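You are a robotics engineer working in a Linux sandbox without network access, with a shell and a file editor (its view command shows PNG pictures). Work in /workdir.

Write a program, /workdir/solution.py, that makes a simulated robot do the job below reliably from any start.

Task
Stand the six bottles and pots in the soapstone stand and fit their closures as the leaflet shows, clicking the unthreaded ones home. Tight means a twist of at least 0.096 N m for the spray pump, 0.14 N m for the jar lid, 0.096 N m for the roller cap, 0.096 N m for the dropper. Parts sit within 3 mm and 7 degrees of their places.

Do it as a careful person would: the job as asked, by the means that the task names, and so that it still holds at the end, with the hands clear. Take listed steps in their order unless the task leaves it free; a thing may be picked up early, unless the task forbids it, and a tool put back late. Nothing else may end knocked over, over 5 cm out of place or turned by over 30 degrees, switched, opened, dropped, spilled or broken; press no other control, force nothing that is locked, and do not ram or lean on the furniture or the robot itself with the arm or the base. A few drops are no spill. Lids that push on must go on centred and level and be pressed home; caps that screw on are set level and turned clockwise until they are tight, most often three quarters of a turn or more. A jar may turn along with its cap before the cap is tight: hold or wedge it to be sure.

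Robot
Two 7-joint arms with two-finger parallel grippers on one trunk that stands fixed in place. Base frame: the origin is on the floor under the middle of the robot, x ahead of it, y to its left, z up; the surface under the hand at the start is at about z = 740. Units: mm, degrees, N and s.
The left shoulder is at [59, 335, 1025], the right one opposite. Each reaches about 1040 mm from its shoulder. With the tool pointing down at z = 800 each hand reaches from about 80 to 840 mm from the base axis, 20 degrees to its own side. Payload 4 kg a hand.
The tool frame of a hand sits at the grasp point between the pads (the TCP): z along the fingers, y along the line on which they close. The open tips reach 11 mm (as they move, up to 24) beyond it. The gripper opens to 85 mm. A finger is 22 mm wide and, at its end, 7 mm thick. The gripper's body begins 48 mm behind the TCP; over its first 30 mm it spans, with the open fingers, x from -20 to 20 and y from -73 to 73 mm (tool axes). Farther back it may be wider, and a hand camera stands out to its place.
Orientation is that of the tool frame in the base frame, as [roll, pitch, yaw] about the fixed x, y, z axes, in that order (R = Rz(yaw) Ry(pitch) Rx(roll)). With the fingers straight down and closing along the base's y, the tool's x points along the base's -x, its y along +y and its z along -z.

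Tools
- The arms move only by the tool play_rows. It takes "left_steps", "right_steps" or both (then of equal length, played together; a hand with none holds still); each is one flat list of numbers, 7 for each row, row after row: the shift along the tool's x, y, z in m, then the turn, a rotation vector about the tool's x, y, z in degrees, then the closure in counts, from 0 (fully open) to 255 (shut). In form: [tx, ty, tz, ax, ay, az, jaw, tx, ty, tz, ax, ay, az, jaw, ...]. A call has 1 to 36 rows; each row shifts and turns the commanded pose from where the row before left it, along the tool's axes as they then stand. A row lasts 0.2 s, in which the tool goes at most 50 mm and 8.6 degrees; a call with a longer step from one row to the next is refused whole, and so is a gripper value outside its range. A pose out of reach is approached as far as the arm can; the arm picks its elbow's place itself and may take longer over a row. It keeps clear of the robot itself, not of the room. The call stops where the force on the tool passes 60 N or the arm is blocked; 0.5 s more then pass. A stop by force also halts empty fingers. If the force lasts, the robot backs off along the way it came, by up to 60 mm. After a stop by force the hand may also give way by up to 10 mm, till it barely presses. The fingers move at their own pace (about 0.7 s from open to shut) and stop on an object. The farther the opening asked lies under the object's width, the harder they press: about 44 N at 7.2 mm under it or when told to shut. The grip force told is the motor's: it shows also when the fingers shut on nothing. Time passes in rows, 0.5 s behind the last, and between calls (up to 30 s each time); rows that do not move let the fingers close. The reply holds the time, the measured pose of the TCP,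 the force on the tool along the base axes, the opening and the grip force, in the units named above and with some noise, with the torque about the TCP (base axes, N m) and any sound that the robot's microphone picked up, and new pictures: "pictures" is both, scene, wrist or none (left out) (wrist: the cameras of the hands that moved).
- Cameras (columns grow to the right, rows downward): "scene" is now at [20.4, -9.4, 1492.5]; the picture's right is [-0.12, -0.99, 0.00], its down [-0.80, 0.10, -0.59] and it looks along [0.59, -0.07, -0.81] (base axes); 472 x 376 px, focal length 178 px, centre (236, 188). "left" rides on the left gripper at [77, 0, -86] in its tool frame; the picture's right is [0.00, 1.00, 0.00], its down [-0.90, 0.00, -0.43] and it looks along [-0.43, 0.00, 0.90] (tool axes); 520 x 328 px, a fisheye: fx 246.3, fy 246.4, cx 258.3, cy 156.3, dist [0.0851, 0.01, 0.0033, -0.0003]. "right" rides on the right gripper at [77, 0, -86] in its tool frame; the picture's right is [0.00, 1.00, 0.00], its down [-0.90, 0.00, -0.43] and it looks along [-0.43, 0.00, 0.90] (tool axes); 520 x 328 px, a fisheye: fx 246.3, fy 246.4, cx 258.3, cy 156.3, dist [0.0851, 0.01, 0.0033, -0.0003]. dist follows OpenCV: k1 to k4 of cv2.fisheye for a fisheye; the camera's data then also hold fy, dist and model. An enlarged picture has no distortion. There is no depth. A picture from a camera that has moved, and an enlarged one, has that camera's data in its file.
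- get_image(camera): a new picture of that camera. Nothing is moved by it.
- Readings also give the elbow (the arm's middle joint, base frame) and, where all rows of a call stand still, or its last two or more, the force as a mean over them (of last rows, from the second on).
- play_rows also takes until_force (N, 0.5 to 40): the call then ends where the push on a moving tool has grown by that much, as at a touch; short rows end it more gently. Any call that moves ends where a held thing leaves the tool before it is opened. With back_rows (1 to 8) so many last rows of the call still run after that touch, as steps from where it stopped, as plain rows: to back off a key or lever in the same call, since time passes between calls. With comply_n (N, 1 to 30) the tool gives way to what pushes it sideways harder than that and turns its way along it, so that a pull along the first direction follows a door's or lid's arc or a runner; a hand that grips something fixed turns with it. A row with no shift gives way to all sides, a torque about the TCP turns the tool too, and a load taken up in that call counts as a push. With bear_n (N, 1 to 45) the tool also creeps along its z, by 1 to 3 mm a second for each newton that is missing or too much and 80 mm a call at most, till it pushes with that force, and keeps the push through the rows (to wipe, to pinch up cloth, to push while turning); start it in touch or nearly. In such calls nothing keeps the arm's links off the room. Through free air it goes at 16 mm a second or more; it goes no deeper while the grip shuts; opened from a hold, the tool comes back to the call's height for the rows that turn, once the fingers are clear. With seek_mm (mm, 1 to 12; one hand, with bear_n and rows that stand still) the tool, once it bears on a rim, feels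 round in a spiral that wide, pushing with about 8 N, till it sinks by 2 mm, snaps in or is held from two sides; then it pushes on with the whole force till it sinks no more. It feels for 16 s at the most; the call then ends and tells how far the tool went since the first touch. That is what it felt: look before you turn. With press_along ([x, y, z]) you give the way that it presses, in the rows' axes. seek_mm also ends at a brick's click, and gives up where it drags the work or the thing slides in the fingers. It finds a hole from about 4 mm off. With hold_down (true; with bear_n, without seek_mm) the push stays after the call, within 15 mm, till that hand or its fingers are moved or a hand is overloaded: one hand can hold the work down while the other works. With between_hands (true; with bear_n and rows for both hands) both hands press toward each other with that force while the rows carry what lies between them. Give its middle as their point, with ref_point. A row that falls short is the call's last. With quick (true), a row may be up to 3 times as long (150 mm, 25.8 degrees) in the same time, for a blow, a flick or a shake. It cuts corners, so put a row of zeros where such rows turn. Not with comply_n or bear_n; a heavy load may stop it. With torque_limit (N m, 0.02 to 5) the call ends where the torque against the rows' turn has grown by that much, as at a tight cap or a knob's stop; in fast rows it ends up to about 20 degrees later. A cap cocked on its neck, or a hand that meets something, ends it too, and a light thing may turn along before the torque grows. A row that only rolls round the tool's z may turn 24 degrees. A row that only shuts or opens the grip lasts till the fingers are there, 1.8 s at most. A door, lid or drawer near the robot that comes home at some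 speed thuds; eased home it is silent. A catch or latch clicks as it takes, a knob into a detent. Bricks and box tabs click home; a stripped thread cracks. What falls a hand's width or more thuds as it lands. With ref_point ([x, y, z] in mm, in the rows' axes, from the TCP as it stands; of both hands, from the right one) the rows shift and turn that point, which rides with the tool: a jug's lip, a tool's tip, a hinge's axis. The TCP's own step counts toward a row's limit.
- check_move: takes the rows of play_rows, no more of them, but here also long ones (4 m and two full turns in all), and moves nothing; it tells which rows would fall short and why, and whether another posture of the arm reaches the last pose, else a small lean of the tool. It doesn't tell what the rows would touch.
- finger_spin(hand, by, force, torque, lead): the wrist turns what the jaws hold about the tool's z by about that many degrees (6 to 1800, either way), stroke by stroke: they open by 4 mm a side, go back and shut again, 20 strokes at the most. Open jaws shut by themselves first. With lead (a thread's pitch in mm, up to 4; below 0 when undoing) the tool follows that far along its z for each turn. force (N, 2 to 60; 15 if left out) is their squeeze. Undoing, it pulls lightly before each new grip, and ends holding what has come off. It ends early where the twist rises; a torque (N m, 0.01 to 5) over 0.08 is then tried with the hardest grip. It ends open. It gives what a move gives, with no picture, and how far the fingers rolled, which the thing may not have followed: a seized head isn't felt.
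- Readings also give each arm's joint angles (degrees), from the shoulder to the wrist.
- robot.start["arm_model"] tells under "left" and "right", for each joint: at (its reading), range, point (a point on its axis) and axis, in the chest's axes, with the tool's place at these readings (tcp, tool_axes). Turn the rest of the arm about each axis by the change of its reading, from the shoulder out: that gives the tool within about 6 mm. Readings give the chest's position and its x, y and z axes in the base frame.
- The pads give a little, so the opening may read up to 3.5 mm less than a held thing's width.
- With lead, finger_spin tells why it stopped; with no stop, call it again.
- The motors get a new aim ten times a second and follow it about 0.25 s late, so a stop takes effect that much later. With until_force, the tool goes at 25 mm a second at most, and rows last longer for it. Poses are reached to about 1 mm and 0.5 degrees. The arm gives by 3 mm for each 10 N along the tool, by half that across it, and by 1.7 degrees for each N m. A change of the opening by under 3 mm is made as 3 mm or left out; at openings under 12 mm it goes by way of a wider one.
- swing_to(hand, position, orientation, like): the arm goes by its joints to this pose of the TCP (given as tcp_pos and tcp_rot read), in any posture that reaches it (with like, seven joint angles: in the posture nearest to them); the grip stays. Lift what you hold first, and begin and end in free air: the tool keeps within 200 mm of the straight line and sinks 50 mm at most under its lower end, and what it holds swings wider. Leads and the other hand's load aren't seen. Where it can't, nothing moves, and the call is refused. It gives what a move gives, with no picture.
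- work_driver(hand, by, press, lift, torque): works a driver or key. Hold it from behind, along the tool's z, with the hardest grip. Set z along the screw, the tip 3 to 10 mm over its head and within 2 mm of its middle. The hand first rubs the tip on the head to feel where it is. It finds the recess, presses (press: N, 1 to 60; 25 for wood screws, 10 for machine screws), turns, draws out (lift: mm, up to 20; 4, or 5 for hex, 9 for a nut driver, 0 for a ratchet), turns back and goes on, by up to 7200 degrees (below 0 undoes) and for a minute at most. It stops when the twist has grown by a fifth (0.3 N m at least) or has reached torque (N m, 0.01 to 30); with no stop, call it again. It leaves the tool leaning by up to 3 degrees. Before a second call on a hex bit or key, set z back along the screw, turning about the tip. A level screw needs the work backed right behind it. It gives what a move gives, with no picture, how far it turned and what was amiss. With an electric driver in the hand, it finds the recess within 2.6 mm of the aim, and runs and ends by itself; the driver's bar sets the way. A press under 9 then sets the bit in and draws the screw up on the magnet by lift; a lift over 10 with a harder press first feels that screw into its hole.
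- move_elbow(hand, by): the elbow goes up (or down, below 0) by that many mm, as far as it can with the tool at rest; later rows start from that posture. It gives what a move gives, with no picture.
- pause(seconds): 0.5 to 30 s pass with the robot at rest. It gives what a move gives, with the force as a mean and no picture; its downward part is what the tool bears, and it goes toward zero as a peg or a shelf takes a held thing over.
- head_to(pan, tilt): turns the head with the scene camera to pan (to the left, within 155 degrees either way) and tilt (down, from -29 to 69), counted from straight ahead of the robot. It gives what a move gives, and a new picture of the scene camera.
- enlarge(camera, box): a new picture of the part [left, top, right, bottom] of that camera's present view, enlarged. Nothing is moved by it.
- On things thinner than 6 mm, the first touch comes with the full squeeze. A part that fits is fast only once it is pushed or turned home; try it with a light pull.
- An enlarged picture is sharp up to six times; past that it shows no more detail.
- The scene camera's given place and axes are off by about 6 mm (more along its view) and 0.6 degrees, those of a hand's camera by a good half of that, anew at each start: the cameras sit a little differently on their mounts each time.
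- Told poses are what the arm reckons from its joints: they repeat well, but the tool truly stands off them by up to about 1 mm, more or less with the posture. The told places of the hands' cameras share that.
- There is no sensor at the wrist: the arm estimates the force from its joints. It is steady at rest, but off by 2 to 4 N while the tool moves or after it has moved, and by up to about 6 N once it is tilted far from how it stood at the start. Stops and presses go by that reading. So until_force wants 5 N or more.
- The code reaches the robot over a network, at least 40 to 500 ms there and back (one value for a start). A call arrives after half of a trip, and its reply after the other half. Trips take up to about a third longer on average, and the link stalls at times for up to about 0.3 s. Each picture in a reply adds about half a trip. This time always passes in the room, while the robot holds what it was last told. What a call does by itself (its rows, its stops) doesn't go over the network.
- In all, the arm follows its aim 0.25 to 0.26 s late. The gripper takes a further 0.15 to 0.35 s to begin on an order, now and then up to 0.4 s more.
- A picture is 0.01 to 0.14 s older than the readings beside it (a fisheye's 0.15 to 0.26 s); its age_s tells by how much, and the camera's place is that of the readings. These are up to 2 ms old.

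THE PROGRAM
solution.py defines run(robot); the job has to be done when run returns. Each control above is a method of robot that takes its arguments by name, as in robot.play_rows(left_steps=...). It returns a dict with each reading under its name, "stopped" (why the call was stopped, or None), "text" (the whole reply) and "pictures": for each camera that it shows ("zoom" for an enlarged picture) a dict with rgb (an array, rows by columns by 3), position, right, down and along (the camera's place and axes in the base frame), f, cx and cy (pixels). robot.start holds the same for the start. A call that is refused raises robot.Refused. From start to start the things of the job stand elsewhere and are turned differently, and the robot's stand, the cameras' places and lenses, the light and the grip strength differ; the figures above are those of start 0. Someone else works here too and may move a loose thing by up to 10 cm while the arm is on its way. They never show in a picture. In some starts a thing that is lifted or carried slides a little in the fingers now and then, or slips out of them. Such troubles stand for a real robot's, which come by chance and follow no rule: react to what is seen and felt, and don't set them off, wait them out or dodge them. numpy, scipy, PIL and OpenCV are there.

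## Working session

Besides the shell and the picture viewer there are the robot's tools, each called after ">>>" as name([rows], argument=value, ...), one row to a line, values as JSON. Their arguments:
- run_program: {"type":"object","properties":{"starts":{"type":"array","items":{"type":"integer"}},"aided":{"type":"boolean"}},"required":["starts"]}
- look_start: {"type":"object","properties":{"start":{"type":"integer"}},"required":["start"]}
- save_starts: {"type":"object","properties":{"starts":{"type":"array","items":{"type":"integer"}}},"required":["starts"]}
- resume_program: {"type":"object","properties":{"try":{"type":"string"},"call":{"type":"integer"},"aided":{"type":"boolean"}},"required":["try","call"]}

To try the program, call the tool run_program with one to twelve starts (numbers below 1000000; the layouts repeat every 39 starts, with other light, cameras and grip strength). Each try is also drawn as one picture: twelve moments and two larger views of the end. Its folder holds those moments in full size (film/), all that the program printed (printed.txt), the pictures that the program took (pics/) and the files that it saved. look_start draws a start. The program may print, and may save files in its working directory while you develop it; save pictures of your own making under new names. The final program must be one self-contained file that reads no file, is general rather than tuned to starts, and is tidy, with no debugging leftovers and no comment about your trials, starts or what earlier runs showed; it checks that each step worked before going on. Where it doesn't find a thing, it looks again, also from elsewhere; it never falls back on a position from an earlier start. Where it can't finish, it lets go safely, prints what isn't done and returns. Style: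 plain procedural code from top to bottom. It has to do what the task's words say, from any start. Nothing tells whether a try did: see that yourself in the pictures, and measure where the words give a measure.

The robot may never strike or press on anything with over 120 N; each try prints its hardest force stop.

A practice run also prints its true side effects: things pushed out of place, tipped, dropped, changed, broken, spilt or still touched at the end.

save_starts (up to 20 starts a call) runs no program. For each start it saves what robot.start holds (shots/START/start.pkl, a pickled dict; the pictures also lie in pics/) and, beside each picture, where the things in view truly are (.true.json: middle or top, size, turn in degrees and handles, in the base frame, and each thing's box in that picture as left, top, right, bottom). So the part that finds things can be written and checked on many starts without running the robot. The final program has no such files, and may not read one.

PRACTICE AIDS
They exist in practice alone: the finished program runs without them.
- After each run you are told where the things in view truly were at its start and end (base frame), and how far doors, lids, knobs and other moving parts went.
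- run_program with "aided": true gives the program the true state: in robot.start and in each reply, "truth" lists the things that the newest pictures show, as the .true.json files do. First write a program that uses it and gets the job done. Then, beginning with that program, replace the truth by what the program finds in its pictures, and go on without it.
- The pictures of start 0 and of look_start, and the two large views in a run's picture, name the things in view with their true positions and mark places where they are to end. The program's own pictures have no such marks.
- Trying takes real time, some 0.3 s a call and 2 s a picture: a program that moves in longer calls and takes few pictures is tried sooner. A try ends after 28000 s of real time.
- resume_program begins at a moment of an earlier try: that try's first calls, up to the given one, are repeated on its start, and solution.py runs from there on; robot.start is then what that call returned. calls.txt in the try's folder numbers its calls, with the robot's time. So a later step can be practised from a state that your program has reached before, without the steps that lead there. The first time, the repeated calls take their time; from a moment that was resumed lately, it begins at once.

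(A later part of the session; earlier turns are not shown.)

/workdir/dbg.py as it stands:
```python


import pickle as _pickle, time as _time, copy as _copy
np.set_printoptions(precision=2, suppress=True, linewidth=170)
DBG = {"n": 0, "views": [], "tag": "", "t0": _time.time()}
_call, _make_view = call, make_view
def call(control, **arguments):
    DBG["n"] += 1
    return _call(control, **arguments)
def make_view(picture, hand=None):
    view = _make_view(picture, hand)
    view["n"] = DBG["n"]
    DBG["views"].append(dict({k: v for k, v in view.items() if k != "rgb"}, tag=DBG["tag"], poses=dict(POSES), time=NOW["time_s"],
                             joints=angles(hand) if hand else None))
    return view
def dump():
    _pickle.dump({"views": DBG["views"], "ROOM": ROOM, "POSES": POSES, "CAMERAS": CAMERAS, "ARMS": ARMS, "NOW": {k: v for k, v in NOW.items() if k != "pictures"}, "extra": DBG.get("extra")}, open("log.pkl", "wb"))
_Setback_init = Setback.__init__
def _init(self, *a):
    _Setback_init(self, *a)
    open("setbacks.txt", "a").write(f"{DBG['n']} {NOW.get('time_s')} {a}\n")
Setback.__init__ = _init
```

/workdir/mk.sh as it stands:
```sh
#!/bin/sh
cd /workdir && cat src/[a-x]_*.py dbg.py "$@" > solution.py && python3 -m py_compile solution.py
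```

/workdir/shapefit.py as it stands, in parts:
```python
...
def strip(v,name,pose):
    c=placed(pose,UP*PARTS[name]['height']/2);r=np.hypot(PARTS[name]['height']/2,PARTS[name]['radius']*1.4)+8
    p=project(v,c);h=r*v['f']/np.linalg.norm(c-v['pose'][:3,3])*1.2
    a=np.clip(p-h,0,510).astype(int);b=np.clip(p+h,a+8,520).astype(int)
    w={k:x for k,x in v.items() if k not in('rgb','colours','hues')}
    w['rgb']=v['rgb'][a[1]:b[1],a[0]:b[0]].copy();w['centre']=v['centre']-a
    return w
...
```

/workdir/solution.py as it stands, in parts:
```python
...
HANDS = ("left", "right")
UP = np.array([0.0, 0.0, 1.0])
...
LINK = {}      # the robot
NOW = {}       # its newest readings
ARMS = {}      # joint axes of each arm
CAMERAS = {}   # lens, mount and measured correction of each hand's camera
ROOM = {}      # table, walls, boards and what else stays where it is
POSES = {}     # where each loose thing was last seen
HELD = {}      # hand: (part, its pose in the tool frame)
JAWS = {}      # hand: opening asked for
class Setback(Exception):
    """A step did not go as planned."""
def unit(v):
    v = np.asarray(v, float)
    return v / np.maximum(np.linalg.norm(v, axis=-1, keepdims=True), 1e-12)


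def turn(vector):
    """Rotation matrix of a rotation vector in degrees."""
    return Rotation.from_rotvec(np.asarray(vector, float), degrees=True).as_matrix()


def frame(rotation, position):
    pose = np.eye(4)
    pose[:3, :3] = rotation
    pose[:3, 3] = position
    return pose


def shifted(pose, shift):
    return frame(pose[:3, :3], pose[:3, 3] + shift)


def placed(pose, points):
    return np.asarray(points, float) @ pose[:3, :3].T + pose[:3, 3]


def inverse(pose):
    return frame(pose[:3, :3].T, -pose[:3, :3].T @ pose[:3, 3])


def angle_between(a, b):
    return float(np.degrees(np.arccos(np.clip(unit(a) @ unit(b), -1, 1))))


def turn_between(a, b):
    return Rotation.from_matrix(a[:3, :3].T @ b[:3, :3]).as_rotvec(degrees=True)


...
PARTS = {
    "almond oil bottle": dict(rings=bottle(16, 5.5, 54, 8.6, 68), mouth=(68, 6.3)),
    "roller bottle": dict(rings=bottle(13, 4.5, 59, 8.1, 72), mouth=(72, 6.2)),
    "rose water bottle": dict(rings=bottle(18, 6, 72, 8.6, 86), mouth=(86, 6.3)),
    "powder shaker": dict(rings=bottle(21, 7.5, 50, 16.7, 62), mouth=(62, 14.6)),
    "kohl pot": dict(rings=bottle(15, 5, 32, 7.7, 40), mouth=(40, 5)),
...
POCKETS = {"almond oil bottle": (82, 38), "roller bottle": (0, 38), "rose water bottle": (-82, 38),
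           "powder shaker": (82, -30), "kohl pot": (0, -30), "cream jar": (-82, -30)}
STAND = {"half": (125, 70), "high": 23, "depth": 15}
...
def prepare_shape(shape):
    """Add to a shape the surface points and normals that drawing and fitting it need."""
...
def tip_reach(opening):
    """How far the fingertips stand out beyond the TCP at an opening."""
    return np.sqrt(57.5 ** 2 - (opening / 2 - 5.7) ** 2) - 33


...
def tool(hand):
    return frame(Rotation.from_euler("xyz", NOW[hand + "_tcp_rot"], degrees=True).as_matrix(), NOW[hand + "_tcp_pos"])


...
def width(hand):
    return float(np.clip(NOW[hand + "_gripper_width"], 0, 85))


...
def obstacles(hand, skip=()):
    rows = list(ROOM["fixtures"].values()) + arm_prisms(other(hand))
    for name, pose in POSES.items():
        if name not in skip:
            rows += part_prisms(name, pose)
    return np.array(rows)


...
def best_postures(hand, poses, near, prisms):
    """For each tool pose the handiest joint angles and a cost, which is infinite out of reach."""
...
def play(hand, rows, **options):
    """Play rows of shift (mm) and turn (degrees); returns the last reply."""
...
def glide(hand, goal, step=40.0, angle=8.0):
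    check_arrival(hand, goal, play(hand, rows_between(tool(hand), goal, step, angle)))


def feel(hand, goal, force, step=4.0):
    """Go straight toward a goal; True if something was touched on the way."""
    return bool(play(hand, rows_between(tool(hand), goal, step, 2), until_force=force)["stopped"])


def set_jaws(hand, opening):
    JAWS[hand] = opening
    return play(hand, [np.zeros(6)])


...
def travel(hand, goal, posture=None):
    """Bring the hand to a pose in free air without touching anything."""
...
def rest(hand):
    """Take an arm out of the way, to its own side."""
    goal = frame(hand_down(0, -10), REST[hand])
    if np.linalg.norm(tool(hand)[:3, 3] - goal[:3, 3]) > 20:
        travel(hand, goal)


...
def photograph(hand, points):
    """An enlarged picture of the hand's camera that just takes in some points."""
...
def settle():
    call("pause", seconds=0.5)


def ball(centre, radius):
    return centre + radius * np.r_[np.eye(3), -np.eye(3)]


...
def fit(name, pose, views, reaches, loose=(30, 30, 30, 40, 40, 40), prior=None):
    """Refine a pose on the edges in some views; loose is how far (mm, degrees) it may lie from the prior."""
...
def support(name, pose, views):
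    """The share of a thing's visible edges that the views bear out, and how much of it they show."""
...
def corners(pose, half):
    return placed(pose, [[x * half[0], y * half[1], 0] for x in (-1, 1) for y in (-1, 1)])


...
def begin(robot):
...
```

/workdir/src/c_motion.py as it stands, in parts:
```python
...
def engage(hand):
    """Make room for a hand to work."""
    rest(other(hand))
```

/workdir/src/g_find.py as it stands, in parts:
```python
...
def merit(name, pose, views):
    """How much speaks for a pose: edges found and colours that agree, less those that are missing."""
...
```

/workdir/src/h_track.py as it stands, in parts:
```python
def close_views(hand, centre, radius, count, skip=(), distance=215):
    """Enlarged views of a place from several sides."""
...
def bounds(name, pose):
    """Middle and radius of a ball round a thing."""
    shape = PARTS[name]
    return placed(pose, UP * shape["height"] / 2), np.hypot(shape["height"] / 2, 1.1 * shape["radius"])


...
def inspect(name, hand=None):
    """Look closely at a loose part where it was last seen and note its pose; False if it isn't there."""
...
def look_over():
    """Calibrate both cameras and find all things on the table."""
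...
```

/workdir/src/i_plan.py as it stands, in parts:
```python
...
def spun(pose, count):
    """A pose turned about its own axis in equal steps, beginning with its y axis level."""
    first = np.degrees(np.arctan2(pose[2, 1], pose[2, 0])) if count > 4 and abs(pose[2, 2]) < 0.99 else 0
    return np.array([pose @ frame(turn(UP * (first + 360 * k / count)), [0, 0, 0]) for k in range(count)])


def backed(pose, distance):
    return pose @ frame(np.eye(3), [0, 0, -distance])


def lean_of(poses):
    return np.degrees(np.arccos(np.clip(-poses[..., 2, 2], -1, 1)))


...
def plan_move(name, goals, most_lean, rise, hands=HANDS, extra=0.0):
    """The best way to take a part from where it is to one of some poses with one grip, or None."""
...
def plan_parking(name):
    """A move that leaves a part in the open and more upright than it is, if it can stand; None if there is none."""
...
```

```bash
cd /workdir; cat > src/j_hands.py <<'EOF'


def squeeze(hand, size):
    set_jaws(hand, size - 3.5)
    if not size - 5 < width(hand) < size + 2:
        raise Setback(f"the jaws closed to {width(hand):.0f} mm on {size:.0f} mm")


def centred(held, level):
    """A part's pose in the tool frame once the jaws have closed on it at some height along its axis."""
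    point = placed(held, UP * level)
    axis = unit(held[:3, 2] * [1, 0, 1])
    across = unit(np.cross(axis, [0, 1, 0]))
    sides = [np.c_[across, np.cross(axis, across), axis] @ turn(UP * spin) for spin in range(0, 360, 90)]
    rotation = max(sides, key=lambda side: side[:, 0] @ held[:3, 0])
    return frame(rotation, point * [1, 0, 1] - rotation @ UP * level)


def pick(name, plan):
    """Take hold of a part, after a last look at it."""
    hand, grip, start = plan["hand"], plan["grip"], plan["start"]
    engage(hand)
    set_jaws(hand, plan["size"] + plan["play"])
    travel(hand, backed(start @ grip, BACK), plan["posture"])
    settle()
    centre, radius = bounds(name, start)
    view = photograph(hand, ball(centre, radius + 8))
    pose = fit(name, start, [view], (3, 2, 1.2), (1.5, 1.5, 0.4, 0.4, 0.4, 0.8))
    note("last look", name, merit(name, pose, [view]), pose[:3, 3] - start[:3, 3], turn_between(start, pose))
    if merit(name, pose, [view]) < 0.1:
        raise Setback(f"the {name} is not where it was")
    if feel(hand, pose @ grip, 9) and np.linalg.norm((tool(hand) - pose @ grip)[:3, 3]) > 3:
        glide(hand, backed(tool(hand), BACK))
        raise Setback(f"the fingers met something on the way to the {name}")
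    note("arrive", (inverse(pose @ grip) @ tool(hand))[:3, 3], turn_between(pose @ grip, tool(hand)))
    squeeze(hand, plan["size"])
    note("grip", name, plan["size"], width(hand), NOW[hand + "_finger_force"], NOW[hand + "_wrist_force"])
    held = centred(inverse(tool(hand)) @ pose, placed(grip, UP * (tip_reach(plan["size"]) - 6))[2])
    if not PARTS[name]["square"]:
        held = max(spun(held, 4), key=lambda option: option[:3, 0] @ grip[0, :3])
    HELD[hand] = (name, held)
    del POSES[name]


def check_hold(hand, also=np.zeros((0, 3))):
    """Look at the part in the hand and note how it sits there; returns the view."""
    name, held = HELD[hand]
    settle()
    if width(hand) < JAWS[hand] + 0.8 and NOW[hand + "_finger_force"] < 5:
        raise Setback(f"the {name} has slipped out")
    centre, radius = bounds(name, tool(hand) @ held)
    view = photograph(hand, np.r_[ball(centre, radius + 4), also])
    pose = fit(name, tool(hand) @ held, [view], (3, 2, 1.2), (1, 0.4, 1, 0.5, 1.5, 0.5), tool(hand)[:3, :3])
    new = inverse(tool(hand)) @ pose
    note("hold", name, merit(name, pose, [view]), placed(new, PARTS[name]["middle"]) - placed(held, PARTS[name]["middle"]),
         held[:3, :3] @ turn_between(held, new), width(hand))
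    HELD[hand] = view["held"] = (name, new)
    return view


def let_go(hand):
    """Open the jaws a little and draw the hand back."""
    name, held = HELD.pop(hand)
    POSES[name] = tool(hand) @ held
    set_jaws(hand, min(85, width(hand) + 10))
    glide(hand, backed(tool(hand), BACK), 15)


def carry(hand, plan, rise):
    """Lift the part in the hand and bring it to some height over its goal."""
    glide(hand, shifted(tool(hand), UP * 25), 10)
    check_hold(hand)
    over = shifted(plan["goal"] @ inverse(HELD[hand][1]), UP * rise)
    travel(hand, over, best_postures(hand, [over], plan["put posture"], obstacles(hand))[0][0])


def park(name, plan):
    hand = plan["hand"]
    pick(name, plan)
    carry(hand, plan, 25)
    check_hold(hand)
    goal = plan["goal"] @ inverse(HELD[hand][1])
    glide(hand, shifted(goal, UP * 8), 10)
    touched = feel(hand, shifted(goal, -UP * 3), 6, 1.5)
    note("park", name, touched, tool(hand)[:3, 3] - goal[:3, 3])
    let_go(hand)
EOF
cat > src/k_job.py <<'EOF'


def home(name):
    """Where a part belongs."""
    if name in POCKETS:
        return POSES["stand"] @ frame(np.eye(3), [*POCKETS[name], -STAND["depth"]])
    return POSES[SEATS[name][0]] @ frame(np.eye(3), UP * SEATS[name][1])


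def entry(name):
    """How high over its place a part is clear of what it goes into or over."""
    if name in POCKETS:
        return STAND["depth"]
    tops = [placed(POSES[part], UP * PARTS[part]["height"])[2] for part in DONE if base_of(part) == base_of(name)]
    return max(tops) - home(name)[2, 3]


def base_of(name):
    return name if name in POCKETS else base_of(SEATS[name][0])


def plan_fitting(name):
    goals = home(name)[None] if name in LABELLED else spun(home(name), 4 if name in POCKETS else 24)
    return plan_move(name, goals, 95 if name in SLEEVED else 32, entry(name) + 20)


def fetch(name):
    """Get a part into a hand and over its place, putting it down on the way to grip it anew if need be."""
    for _ in range(4):
        if not inspect(name):
            raise Setback(f"the {name} is not where it was")
        upright = angle_between(POSES[name][:3, 2], UP) < 20
        plan = plan_fitting(name) if upright or name in SLEEVED else None
        detour = None if plan else plan_parking(name)
        note("plan", name, plan and describe(plan), detour and describe(detour))
        if plan:
            pick(name, plan)
            carry(plan["hand"], plan, entry(name) + 20)
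            return plan
        if not detour:
            break
        park(name, detour)
    raise Setback(f"there is no way to grip the {name}")


def look_at_seat(hand, name):
    """From over its place, see how a part sits in the hand and where its place is."""
    target = home(name)
    if name in POCKETS:
        view = check_hold(hand, corners(shifted(target, UP * STAND["depth"]), (60, 60)))
        seen = fit("stand", POSES["stand"], [view], (3, 2, 1.2), (2, 2, 0.2, 0.02, 0.02, 0.3))
        note("seat", name, support("stand", seen, [view]), seen[:3, 3] - POSES["stand"][:3, 3], turn_between(POSES["stand"], seen))
        POSES["stand"] = seen
    else:
        host = SEATS[name][0]
        view = check_hold(hand, ball(*bounds(host, POSES[host])))
        seen = fit(host, POSES[host], [view], (2, 1.2), (1, 1, 0.2, 0.2, 0.2, 0.5))
        note("seat", name, support(host, seen, [view]), seen[:3, 3] - POSES[host][:3, 3], turn_between(POSES[host], seen))
        POSES[host] = seen


def aim(hand):
    """The tool pose that has the part in the hand at its place, turned as little as can be."""
    name, held = HELD[hand]
    now, goal = tool(hand) @ held, home(name)
    spin = turn_between(goal, now)[2] if not PARTS[name]["square"] else 0
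    return max(spun(goal @ frame(turn(UP * spin), [0, 0, 0]), 4), key=lambda option: option[:3, 0] @ now[:3, 0]) @ inverse(held)


def height_left(hand):
    return float((tool(hand) @ HELD[hand][1])[2, 3] - home(HELD[hand][0])[2, 3])


def down(hand):
    return (-tool(hand)[2, :3]).tolist()


def log_state(tag, hand, reply=None):
    off = (tool(hand) @ HELD[hand][1])[:3, 3] - home(HELD[hand][0])[:3, 3] if hand in HELD else tool(hand)[:3, 3]
    note(tag, off, np.array(NOW[hand + "_wrist_force"]), np.array(NOW[hand + "_moment"]), width(hand), NOW["stopped"], extra_text())


def inspect_seated(name, hand):
    centre, radius = bounds(name, POSES[name])
    views = close_views(hand, centre, radius + 10, 3, [name, "stand"])
    pose = fit(name, POSES[name], views, (4, 3, 2, 1.2), (3, 3, 4, 3, 3, 3))
    rel = inverse(home(name)) @ pose
    note("seated", name, merit(name, pose, views), rel[:3, 3], angle_between(rel[:3, 2], UP), turn_between(home(name), pose)[2])
    POSES[name] = pose


def stand_bottle(name):
    hand = fetch(name)["hand"]
    look_at_seat(hand, name)
    goal = aim(hand)
    glide(hand, shifted(goal, UP * (entry(name) + 5)), 5)
    log_state("over", hand)
    feel(hand, shifted(goal, -UP * 5), 10, 1.5)
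    log_state("down", hand)
    let_go(hand)
    DONE.append(name)
    inspect_seated(name, hand)


def twist(hand, centre, degrees, step, **options):
    """Turn the hand about the upright through a point, clockwise from above."""
    start = tool(hand)
    count = int(np.ceil(abs(degrees) / step))
    about = frame(np.eye(3), centre)
    poses = [about @ frame(turn(-UP * degrees * k / count), [0, 0, 0]) @ inverse(about) @ start for k in range(count + 1)]
    return play(hand, [[*(inverse(a) @ b)[:3, 3], *turn_between(a, b)] for a, b in zip(poses[:-1], poses[1:])], **options)


def fit_closure(name):
    plan = fetch(name)
    hand = plan["hand"]
    look_at_seat(hand, name)
    if entry(name) > 25:
        glide(hand, shifted(aim(hand), UP * (entry(name) + 6)), 5)
        feel(hand, shifted(aim(hand), UP * 25), 8, 4)
        log_state("tip in", hand)
        look_at_seat(hand, name)
    goal = aim(hand)
    glide(hand, shifted(goal, UP * min(entry(name) + 5, 18)), 5)
    log_state("over", hand)
    feel(hand, shifted(goal, -UP * 6), 6, 1.2)
    log_state("down", hand)
    checkpoint("down " + name)
    if SEATS[name][2]:
        if lean_of(tool(hand)) > 32:
            let_go(hand)
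            inspect_seated(name, hand)
            plan = plan_move(name, spun(POSES[name], 24), 32, 0)
            note("regrip", describe(plan))
            hand = plan["hand"]
            pick(name, plan)
        screw(hand, name, plan)
    else:
        for force in (10, 20, 32, 45):
            reply = play(hand, [np.zeros(6)] * 6, bear_n=force, press_along=down(hand))
            log_state(f"bear {force}", hand)
            if "click" in reply["text"]:
                break
    let_go(hand)
    DONE.append(name)
    inspect_seated(name, hand)


def screw(hand, name, plan):
    centre = home(name)[:3, 3]
    for stroke in range(14):
        before = tool(hand)
        for _ in range(3):
            reply = twist(hand, centre, 16, 4, bear_n=5, press_along=down(hand), torque_limit=1.6 * SEATS[name][2])
            log_state(f"twist {stroke} {np.linalg.norm(turn_between(before, tool(hand))):.0f}", hand)
            if reply["stopped"]:
                return
        set_jaws(hand, plan["size"] + 8)
        twist(hand, centre, -np.linalg.norm(turn_between(before, tool(hand))), 8)
        squeeze(hand, plan["size"])
EOF
python3 - <<'EOF'
s=open('/workdir/dbg.py').read()
s=s.replace("poses=dict(POSES), time","poses=dict(POSES), done=list(DONE), time")
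s+='''
def _fmt(x):
    if isinstance(x, (float, np.floating)): return f"{x:.2f}"
    if isinstance(x, np.ndarray) and x.shape == (4, 4): return f"<{x[:3,3].round(1)} t{angle_between(x[:3,2],UP):.1f}>"
    if isinstance(x, (list, tuple)): return "(" + " ".join(_fmt(y) for y in x) + ")"
    return str(x)
def note(*a):
    open("notes.txt", "a").write(f"{DBG['n']} {NOW['time_s']:.0f}s v{len(DBG['views'])} " + " ".join(_fmt(x) for x in a) + "\\n")
def extra_text():
    keys = [k for k in NOW if k not in ("text", "pictures")]
    return " / ".join(l for l in NOW["text"].splitlines() if l.split(":")[0].strip() not in keys or l.split(":")[0].strip() not in DBG.setdefault("keys", set(LINK["robot"].start)))[:300]
def describe(p):
    g = p['grip']
    return f"{p['hand'][0]} c{p['cost']:.1f} w{p['size']:.0f} pl{p['play']} pick{lean_of(p['start']@g):.0f} put{lean_of(p['goal']@g):.0f} tipz{(g[:3,3]+g[:3,2]*tip_reach(p['size']))[2]:.0f}"
def checkpoint(label):
    DBG.setdefault("checks", []).append((DBG["n"], label, _copy.deepcopy(dict(ROOM=ROOM, POSES=POSES, CAMERAS=CAMERAS, ARMS=ARMS, HELD=HELD, JAWS=JAWS, DONE=DONE))))
    _pickle.dump(DBG["checks"], open("checks.pkl", "wb"))
    note("CHECKPOINT", label)
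def restore(robot, blob):
    import base64
    state = _pickle.loads(base64.b64decode(blob))
    LINK["robot"] = robot
    NOW.update(robot.start)
    for shape in PARTS.values(): prepare_shape(shape)
    for k, v in state.items():
        globals()[k].update(v) if k != "DONE" else DONE.extend(v)
'''
open('/workdir/dbg.py','w').write(s)
EOF
cat > x5.py <<'EOF'
def run(robot):
    import traceback
    try:
        DBG["tag"] = "room"
        begin(robot)
        DBG["tag"] = "survey"
        doubts = look_over()
        note("missing", [n for n in PARTS if n not in POSES])
        for name in [*POCKETS, *SEATS]:
            DBG["tag"] = name
            checkpoint("begin " + name)
            if name not in POSES or (name in SEATS and SEATS[name][0] not in DONE):
                continue
            try:
                (stand_bottle if name in POCKETS else fit_closure)(name)
            except Setback as e:
                note("SETBACK", name, e)
                for hand in list(HELD): let_go(hand)
            except Exception:
                note("ERROR", traceback.format_exc())
                for hand in list(HELD): let_go(hand)
        for hand in HANDS: rest(hand)
        print(DONE, NOW["time_s"], round(_time.process_time()))
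    finally:
        dump()
EOF
./mk.sh x5.py; python3 -m pyflakes solution.py 2>/dev/null | head
```

```text
(no output)
```

>>> run_program(starts=[9,6,27])

```text
start 9: the program ran to its end; ended at 1140 s after 791 calls; force stops 0; side effects: none; picture: runs/011_start9/film.png
truly, at the start (base frame, mm): soapstone stand middle [557.0, -79.0, 751.0], turned -24.0 degrees; rose water bottle middle [732.0, 347.0, 793.0], turned 35.0 degrees; roller bottle middle [565.0, 156.0, 786.0], turned -111.0 degrees; almond oil bottle middle [698.0, -426.0, 784.0], turned 8.0 degrees; cream jar middle [663.0, 328.0, 767.0], turned -90.0 degrees; kohl pot middle [661.0, -293.0, 770.0], turned -177.0 degrees; powder shaker middle [542.0, -489.0, 781.0], turned 121.0 degrees; inner disc middle [670.0, 207.0, 757.0], turned -54.0 degrees; spray pump middle [607.0, 290.0, 762.0], turned 53.0 degrees; spray nozzle middle [617.0, 221.0, 757.0], turned 157.0 degrees; spray cap middle [769.0, 70.0, 753.0], turned 173.0 degrees; jar lid middle [761.0, 23.0, 752.0], turned -36.0 degrees; roller ball insert middle [495.0, 206.0, 748.0], turned -58.0 degrees; roller cap middle [494.0, 339.0, 752.0], turned 70.0 degrees; dropper middle [770.0, -502.0, 762.0], turned -90.0 degrees; sifter middle [485.0, -386.0, 747.0], turned 97.0 degrees
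truly, at the end (base frame, mm): soapstone stand middle [557.0, -79.0, 751.0], turned -24.0 degrees; rose water bottle middle [490.0, -8.0, 797.0], turned -24.0 degrees; roller bottle middle [573.0, -45.0, 786.0], turned -21.0 degrees; almond oil bottle middle [647.0, -78.0, 784.0], turned -24.0 degrees; cream jar middle [470.0, -74.0, 767.0], turned -116.0 degrees; kohl pot middle [545.0, -107.0, 770.0], turned -24.0 degrees; powder shaker middle [593.0, -446.0, 781.0], turned 121.0 degrees; inner disc middle [470.0, -74.0, 787.0], turned -83.0 degrees; spray pump middle [486.0, -7.0, 817.0], turned 25.0 degrees; spray nozzle middle [476.0, -2.0, 863.0], turned 137.0 degrees; spray cap middle [476.0, -2.0, 861.0], turned 31.0 degrees; jar lid middle [470.0, -74.0, 791.0], turned 133.0 degrees; roller ball insert middle [573.0, -45.0, 826.0], turned 78.0 degrees; roller cap middle [573.0, -45.0, 832.0], turned 67.0 degrees; dropper middle [856.0, -618.0, 756.0], turned -145.0 degrees; sifter middle [485.0, -386.0, 747.0], turned 97.0 degrees
['almond oil bottle', 'roller bottle', 'rose water bottle', 'kohl pot', 'cream jar', 'spray pump', 'roller cap', 'jar lid'] 1140.1 65

start 6: the program crashed; ended at 506 s after 294 calls; force stops 0; side effects: none; picture: runs/011_start6/film.png
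truly, at the start (base frame, mm): soapstone stand middle [651.0, -124.0, 751.0], turned 177.0 degrees; rose water bottle middle [864.0, 270.0, 758.0], turned 92.0 degrees; roller bottle middle [492.0, 386.0, 776.0], turned -64.0 degrees; almond oil bottle middle [738.0, -497.0, 784.0], turned -155.0 degrees; cream jar middle [695.0, 388.0, 764.0], turned 153.0 degrees; kohl pot middle [644.0, -316.0, 770.0], turned -11.0 degrees; powder shaker middle [615.0, -554.0, 766.0], turned -166.0 degrees; inner disc middle [612.0, 336.0, 757.0], turned -153.0 degrees; spray pump middle [611.0, 269.0, 762.0], turned -82.0 degrees; spray nozzle middle [788.0, 219.0, 757.0], turned -73.0 degrees; spray cap middle [701.0, 136.0, 763.0], turned 135.0 degrees; jar lid middle [773.0, 49.0, 752.0], turned 176.0 degrees; roller ball insert middle [485.0, 240.0, 748.0], turned -141.0 degrees; roller cap middle [559.0, 211.0, 762.0], turned 95.0 degrees; dropper middle [683.0, -504.0, 761.0], turned -103.0 degrees; sifter middle [505.0, -444.0, 752.0], turned 118.0 degrees
truly, at the end (base frame, mm): soapstone stand middle [651.0, -124.0, 751.0], turned 177.0 degrees; rose water bottle middle [406.0, -20.0, 758.0], turned -61.0 degrees; roller bottle middle [650.0, -161.0, 786.0], turned 177.0 degrees; almond oil bottle middle [567.0, -158.0, 784.0], turned 178.0 degrees; cream jar middle [695.0, 388.0, 764.0], turned 153.0 degrees; kohl pot middle [644.0, -316.0, 770.0], turned -11.0 degrees; powder shaker middle [615.0, -554.0, 766.0], turned -166.0 degrees; inner disc middle [612.0, 336.0, 757.0], turned -153.0 degrees; spray pump middle [611.0, 269.0, 762.0], turned -82.0 degrees; spray nozzle middle [788.0, 219.0, 757.0], turned -73.0 degrees; spray cap middle [701.0, 136.0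, 763.0], turned 135.0 degrees; jar lid middle [773.0, 49.0, 752.0], turned 176.0 degrees; roller ball insert middle [485.0, 240.0, 748.0], turned -141.0 degrees; roller cap middle [559.0, 211.0, 762.0], turned 95.0 degrees; dropper middle [683.0, -504.0, 761.0], turned -103.0 degrees; sifter middle [505.0, -444.0, 752.0], turned 118.0 degrees
Traceback (most recent call last):
  File "solution.py", line 1896, in run
    for hand in HANDS: rest(hand)
                       ~~~~^^^^^^
  File "solution.py", line 609, in rest
    travel(hand, goal)
    ~~~~~~^^^^^^^^^^^^
  File "solution.py", line 597, in travel
    raise Setback(f"the {hand} hand has no free way to {goal[:3, 3].round()}")
<run_path>.Setback: the right hand has no free way to [ 280. -540. 1080.]

start 27: the program ran to its end; ended at 545 s after 338 calls; force stops 0; side effects: none; picture: runs/011_start27/film.png
truly, at the start (base frame, mm): soapstone stand middle [566.0, -111.0, 751.0], turned 50.0 degrees; rose water bottle middle [780.0, 252.0, 793.0], turned -29.0 degrees; roller bottle middle [485.0, 235.0, 776.0], turned 133.0 degrees; almond oil bottle middle [688.0, -524.0, 784.0], turned 38.0 degrees; cream jar middle [651.0, 314.0, 767.0], turned 114.0 degrees; kohl pot middle [847.0, -363.0, 755.0], turned -63.0 degrees; powder shaker middle [586.0, -472.0, 781.0], turned 87.0 degrees; inner disc middle [717.0, 130.0, 757.0], turned 154.0 degrees; spray pump middle [674.0, 239.0, 762.0], turned 124.0 degrees; spray nozzle middle [798.0, 181.0, 757.0], turned -51.0 degrees; spray cap middle [766.0, -120.0, 753.0], turned -86.0 degrees; jar lid middle [788.0, 59.0, 762.0], turned 93.0 degrees; roller ball insert middle [592.0, 220.0, 758.0], turned 47.0 degrees; roller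 cap middle [488.0, 188.0, 752.0], turned -160.0 degrees; dropper middle [781.0, -451.0, 762.0], turned 30.0 degrees; sifter middle [520.0, -435.0, 757.0], turned 135.0 degrees
truly, at the end (base frame, mm): soapstone stand middle [566.0, -111.0, 751.0], turned 50.0 degrees; rose water bottle middle [676.0, -460.0, 768.0], turned -73.0 degrees; roller bottle middle [538.0, -88.0, 786.0], turned 51.0 degrees; almond oil bottle middle [590.0, -25.0, 784.0], turned 50.0 degrees; cream jar middle [537.0, -195.0, 767.0], turned 50.0 degrees; kohl pot middle [847.0, -363.0, 755.0], turned -63.0 degrees; powder shaker middle [620.0, -419.0, 781.0], turned 86.0 degrees; inner disc middle [717.0, 130.0, 757.0], turned 153.0 degrees; spray pump middle [674.0, 239.0, 762.0], turned 124.0 degrees; spray nozzle middle [798.0, 181.0, 757.0], turned -51.0 degrees; spray cap middle [766.0, -120.0, 753.0], turned -86.0 degrees; jar lid middle [788.0, 59.0, 762.0], turned 93.0 degrees; roller ball insert middle [592.0, 220.0, 758.0], turned 47.0 degrees; roller cap middle [488.0, 188.0, 752.0], turned -160.0 degrees; dropper middle [781.0, -451.0, 762.0], turned -51.0 degrees; sifter middle [520.0, -435.0, 757.0], turned 135.0 degrees
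['almond oil bottle'] 545.1 55
```

```bash
cd /workdir; cut -c1-230 runs/011_start9/notes.txt | head -90
```

```text
148 178s v66 missing ()
148 178s v66 CHECKPOINT begin almond oil bottle
160 214s v70 inspect almond oil bottle 0.53 <[ 698.6 -426.3  750.1] t0.0> (0.53 0.53)
160 214s v70 plan almond oil bottle r c1.7 w32 pl13 pick10 put10 tipz22 None
167 226s v71 last look almond oil bottle 0.53 [-0.22  0.1  -0.05] [-0.05  0.03  0.04]
168 229s v71 arrive [ 0.21 -0.07  0.27] [-0.15 -0.09  0.07]
169 231s v71 grip almond oil bottle 32.00 32.00 18.70 (-0.80 -0.30 0.40)
172 233s v72 hold almond oil bottle 0.38 [-0.05 -0.22 -0.15] [-0.02  0.14 -0.02] 32.00
177 241s v73 hold almond oil bottle 0.30 [ 0.77 -0.06  0.63] [-0.06  0.05 -0.02] 32.00
177 241s v73 seat almond oil bottle (0.91 0.20) [-0.03  0.12  0.02] [-0.   -0.    0.01]
178 242s v73 over [ 0.15 -0.6  19.9 ] [-1.3  0.   0.3] [-0.14 -0.04  0.05] 32.00 None right joints allow a turn about the tool's z of: [160.0, -260.0]
179 246s v73 down [ 0.33 -0.01  3.7 ] [ 2.1 -0.5  0.5] [ 0.05  0.11 -0.03] 32.00 stopped in row 17 (right hand): the force on the tool changed by as much as was asked; the commanded pose now lies on the row's line, as far along as
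192 260s v76 seated almond oil bottle 0.27 [-0.26 -0.53  1.46] 0.56 -1.54
192 260s v76 CHECKPOINT begin roller bottle
206 277s v80 inspect roller bottle 0.73 <[565.5 155.8 750.6] t0.0> (0.73 0.73)
206 277s v80 plan roller bottle l c1.1 w26 pl13 pick10 put10 tipz25 None
212 286s v81 last look roller bottle 0.59 [-0.22 -0.31  0.  ] [0.02 0.01 0.01]
213 289s v81 arrive [-0.23  0.8   0.81] [ 0.12 -0.08  0.09]
214 290s v81 grip roller bottle 26.00 25.90 18.00 (0.50 0.90 0.80)
217 293s v82 hold roller bottle 0.40 [-0.12 -0.28 -0.04] [-0.16 -0.39  0.04] 25.90
220 299s v83 hold roller bottle 0.49 [ 0.23  0.24 -0.03] [ 0.28  0.1  -0.06] 25.90
220 299s v83 seat roller bottle (0.87 0.31) [-0.36 -0.09  0.02] [0.   0.   0.07]
221 300s v83 over [-0.41 -0.29 19.92] [ 1.6 -0.9  1.1] [ 0.25  0.1  -0.11] 25.90 None left joints allow a turn about the tool's z of: [200.0, -180.0]
222 304s v83 down [ 0.47 -0.    2.22] [-1.   0.2  2.4] [ 0.13 -0.09  0.01] 25.90 stopped in row 17 (left hand): the force on the tool changed by as much as was asked; the commanded pose now lies on the row's line, as far along as 
235 318s v86 seated roller bottle 0.44 [0.72 0.83 1.93] 0.37 0.55
235 318s v86 CHECKPOINT begin rose water bottle
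247 336s v90 inspect rose water bottle 0.71 <[732.4 347.  750.5] t0.0> (0.71 0.71)
247 336s v90 plan rose water bottle l c1.3 w36 pl13 pick0 put0 tipz25 None
253 346s v91 last look rose water bottle 0.59 [-0.22  0.12  0.04] [ 0.02 -0.08 -0.11]
254 349s v91 arrive [ 0.47  0.83 -0.11] [ 0.18 -0.06 -0.14]
255 350s v91 grip rose water bottle 36.00 35.80 18.50 (0.40 1.10 1.00)
258 353s v92 hold rose water bottle 0.30 [0.   0.06 0.28] [-0.04 -0.48 -0.01] 35.80
261 356s v93 hold rose water bottle 0.38 [0.29 0.12 0.4 ] [0.15 0.34 0.02] 35.80
261 356s v93 seat rose water bottle (0.86 0.29) [ 0.16 -0.16 -0.01] [ 0.   -0.    0.05]
262 358s v93 over [-0.1   0.32 19.92] [ 1.2 -0.2  1.2] [ 0.17  0.12 -0.07] 35.80 None left joints allow a turn about the tool's z of: [230.0, -200.0]
263 362s v93 down [ 0.55 -0.1   1.32] [0.5 0.9 1.7] [ 0.09  0.22 -0.1 ] 35.80 stopped in row 17 (left hand): the force on the tool changed by as much as was asked; the commanded pose now lies on the row's line, as far along as the
276 378s v96 seated rose water bottle 0.44 [ 0.39 -0.1   1.48] 0.06 -0.07
276 378s v96 CHECKPOINT begin powder shaker
289 397s v100 inspect powder shaker -0.25 <[ 542.4 -488.5  750.1] t0.0> (-0.25 -0.28)
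289 397s v100 SETBACK powder shaker the powder shaker is not where it was
289 397s v100 CHECKPOINT begin kohl pot
301 414s v104 inspect kohl pot 0.50 <[ 661.3 -293.   750.1] t0.0> (0.50 0.50)
301 414s v104 plan kohl pot r c4.8 w30 pl13 pick0 put0 tipz20 None
305 424s v105 last look kohl pot 0.53 [-0.01  0.48 -0.  ] [-0.    0.03 -0.08]
306 427s v105 arrive [0.08 0.24 0.63] [ 0.08 -0.04  0.25]
307 428s v105 grip kohl pot 30.00 30.10 18.20 (0.00 1.20 0.90)
310 430s v106 hold kohl pot 0.47 [-0.   -0.12 -0.08] [-0.06  0.22 -0.  ] 30.10
313 439s v107 hold kohl pot 0.42 [-0.08  0.06 -0.18] [ 0.   -0.09  0.01] 30.10
313 439s v107 seat kohl pot (0.85 0.28) [-0.17 -0.07  0.03] [-0.   -0.   -0.11]
314 440s v107 over [-0.15  0.1  19.24] [0.3 0.6 0.7] [-0.06  0.11  0.09] 30.10 None right joints allow a turn about the tool's z of: [350.0, -90.0]
315 445s v107 down [-0.42  0.27  1.54] [ 0.2 -0.3  1.5] [0.   0.03 0.07] 30.10 stopped in row 17 (right hand): the force on the tool changed by as much as was asked; the commanded pose now lies on the row's line, as far along as t
326 456s v110 seated kohl pot 0.29 [0.25 0.05 1.09] 1.15 -1.23
326 456s v110 CHECKPOINT begin cream jar
339 477s v114 inspect cream jar 0.67 <[663.2 328.1 749.9] t0.2> (0.67 0.67)
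339 477s v114 plan cream jar l c4.8 w42 pl13 pick10 put10 tipz24 None
343 482s v115 last look cream jar 0.63 [-0.32 -0.25 -0.01] [-0.14  0.01 -0.09]
344 485s v115 arrive [-0.09 -0.37  0.29] [ 0.27 -0.18  0.14]
345 487s v115 grip cream jar 42.40 41.30 19.10 (1.00 0.90 0.10)
348 489s v116 hold cream jar 0.51 [-0.04 -0.25 -0.1 ] [-0.01  1.   -0.02] 41.30
353 496s v117 hold cream jar -0.45 [ 0.55 -0.11  0.25] [-0.07 -0.37  0.01] 41.30
353 496s v117 seat cream jar (0.96 0.15) [-0.22  1.15 -0.  ] [0.   0.   0.06]
354 498s v117 over [ 0.33 -0.05 20.54] [-0.1  0.9  2.3] [ 0.08 -0.03 -0.02] 41.30 None left joints allow a turn about the tool's z of: [320.0, -100.0]
355 501s v117 down [ 0.26 -0.    9.42] [ 0.7 -0.2  2.4] [ 0.14  0.06 -0.12] 41.30 stopped in row 14 (left hand): the force on the tool changed by as much as was asked; the commanded pose now lies on the row's line, as far along as
368 516s v120 seated cream jar -0.27 [ 0.46 -0.57  9.93] 2.52 -0.54
368 516s v120 CHECKPOINT begin spray pump
382 532s v124 inspect spray pump 0.71 <[635.1 327.  762.9] t89.6> (0.71 0.71)
382 532s v124 plan spray pump l c10.0 w26 pl13 pick30 put60 tipz75 None
386 537s v125 last look spray pump 0.66 [ 0.02  0.4  -0.01] [0.03 0.02 0.  ]
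387 540s v125 arrive [-0.5   0.19  0.  ] [-0.11  0.04  0.02]
388 541s v125 grip spray pump 26.00 25.90 18.50 (0.50 1.40 2.00)
391 544s v126 hold spray pump 0.56 [-0.06  0.01  0.04] [ 0.29  0.23 -0.5 ] 25.90
397 553s v127 hold spray pump 0.18 [-0.55  0.08  0.05] [ 0.13 -0.21 -0.23] 25.90
397 553s v127 seat spray pump (0.65 0.58) [-0.41  0.22  0.  ] [-0.   -0.01 -0.04]
399 558s v127 tip in [-0.16  0.49 24.41] [-0.4 -1.7  0.3] [ 0.27  0.03 -0.32] 25.90 None left joints allow a turn about the tool's z of: [280.0, -140.0]
401 559s v128 hold spray pump 0.12 [-0.28 -0.02  0.22] [ 0.03  0.13 -0.05] 25.90
401 559s v128 seat spray pump (0.68 0.86) [-0.05  0.23 -0.06] [ 0.    0.01 -0.03]
402 560s v128 over [-0.3   0.19 18.  ] [ 0.1 -2.1  0.7] [ 0.23 -0.02 -0.3 ] 25.90 None left joints allow a turn about the tool's z of: [280.0, -140.0]
403 563s v128 down [-0.22  0.01  6.4 ] [-0.7 -1.2  0.9] [ 0.05 -0.08 -0.23] 25.90 stopped in row 14 (left hand): the force on the tool changed by as much as was asked; the commanded pose now lies on the row's line, as far along as
403 563s v128 CHECKPOINT down spray pump
414 576s v131 seated spray pump 0.70 [ 0.99 -0.1   6.1 ] 0.27 74.99
414 576s v131 regrip l c2.3 w26 pl13 pick10 put10 tipz64
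418 582s v132 last look spray pump 0.57 [-0.53  0.29 -0.02] [ 0.01  0.06 -0.  ]
419 585s v132 arrive [-0.29  0.06  0.72] [-0.09  0.06 -0.04]
420 586s v132 grip spray pump 26.00 25.90 18.30 (0.10 1.20 1.40)
421 588s v132 twist 0 16 [ 0.24 -0.95  6.23] [-0.6  2.4  3.6] [ 0.03  0.1  -0.1 ] 25.90 None left joints allow a turn about the tool's z of: [260.0, -150.0]
422 589s v132 twist 0 28 [ 0.11 -0.97  5.91] [-0.1  0.8  0.6] [ 0.03 -0.1  -0.04] 25.90 stopped in row 4 (left hand): the torque grew by the amount asked; the commanded pose is now the measured one left joints allow a turn about t
433 601s v135 seated spray pump 0.65 [ 0.05 -0.3   5.94] 0.19 32.42
433 601s v135 CHECKPOINT begin spray nozzle
445 616s v139 inspect spray nozzle 0.75 <[617.2 221.  750.4] t0.0> (0.75 0.75)
445 616s v139 plan spray nozzle l c4.3 w15 pl13 pick10 put10 tipz7 None
```

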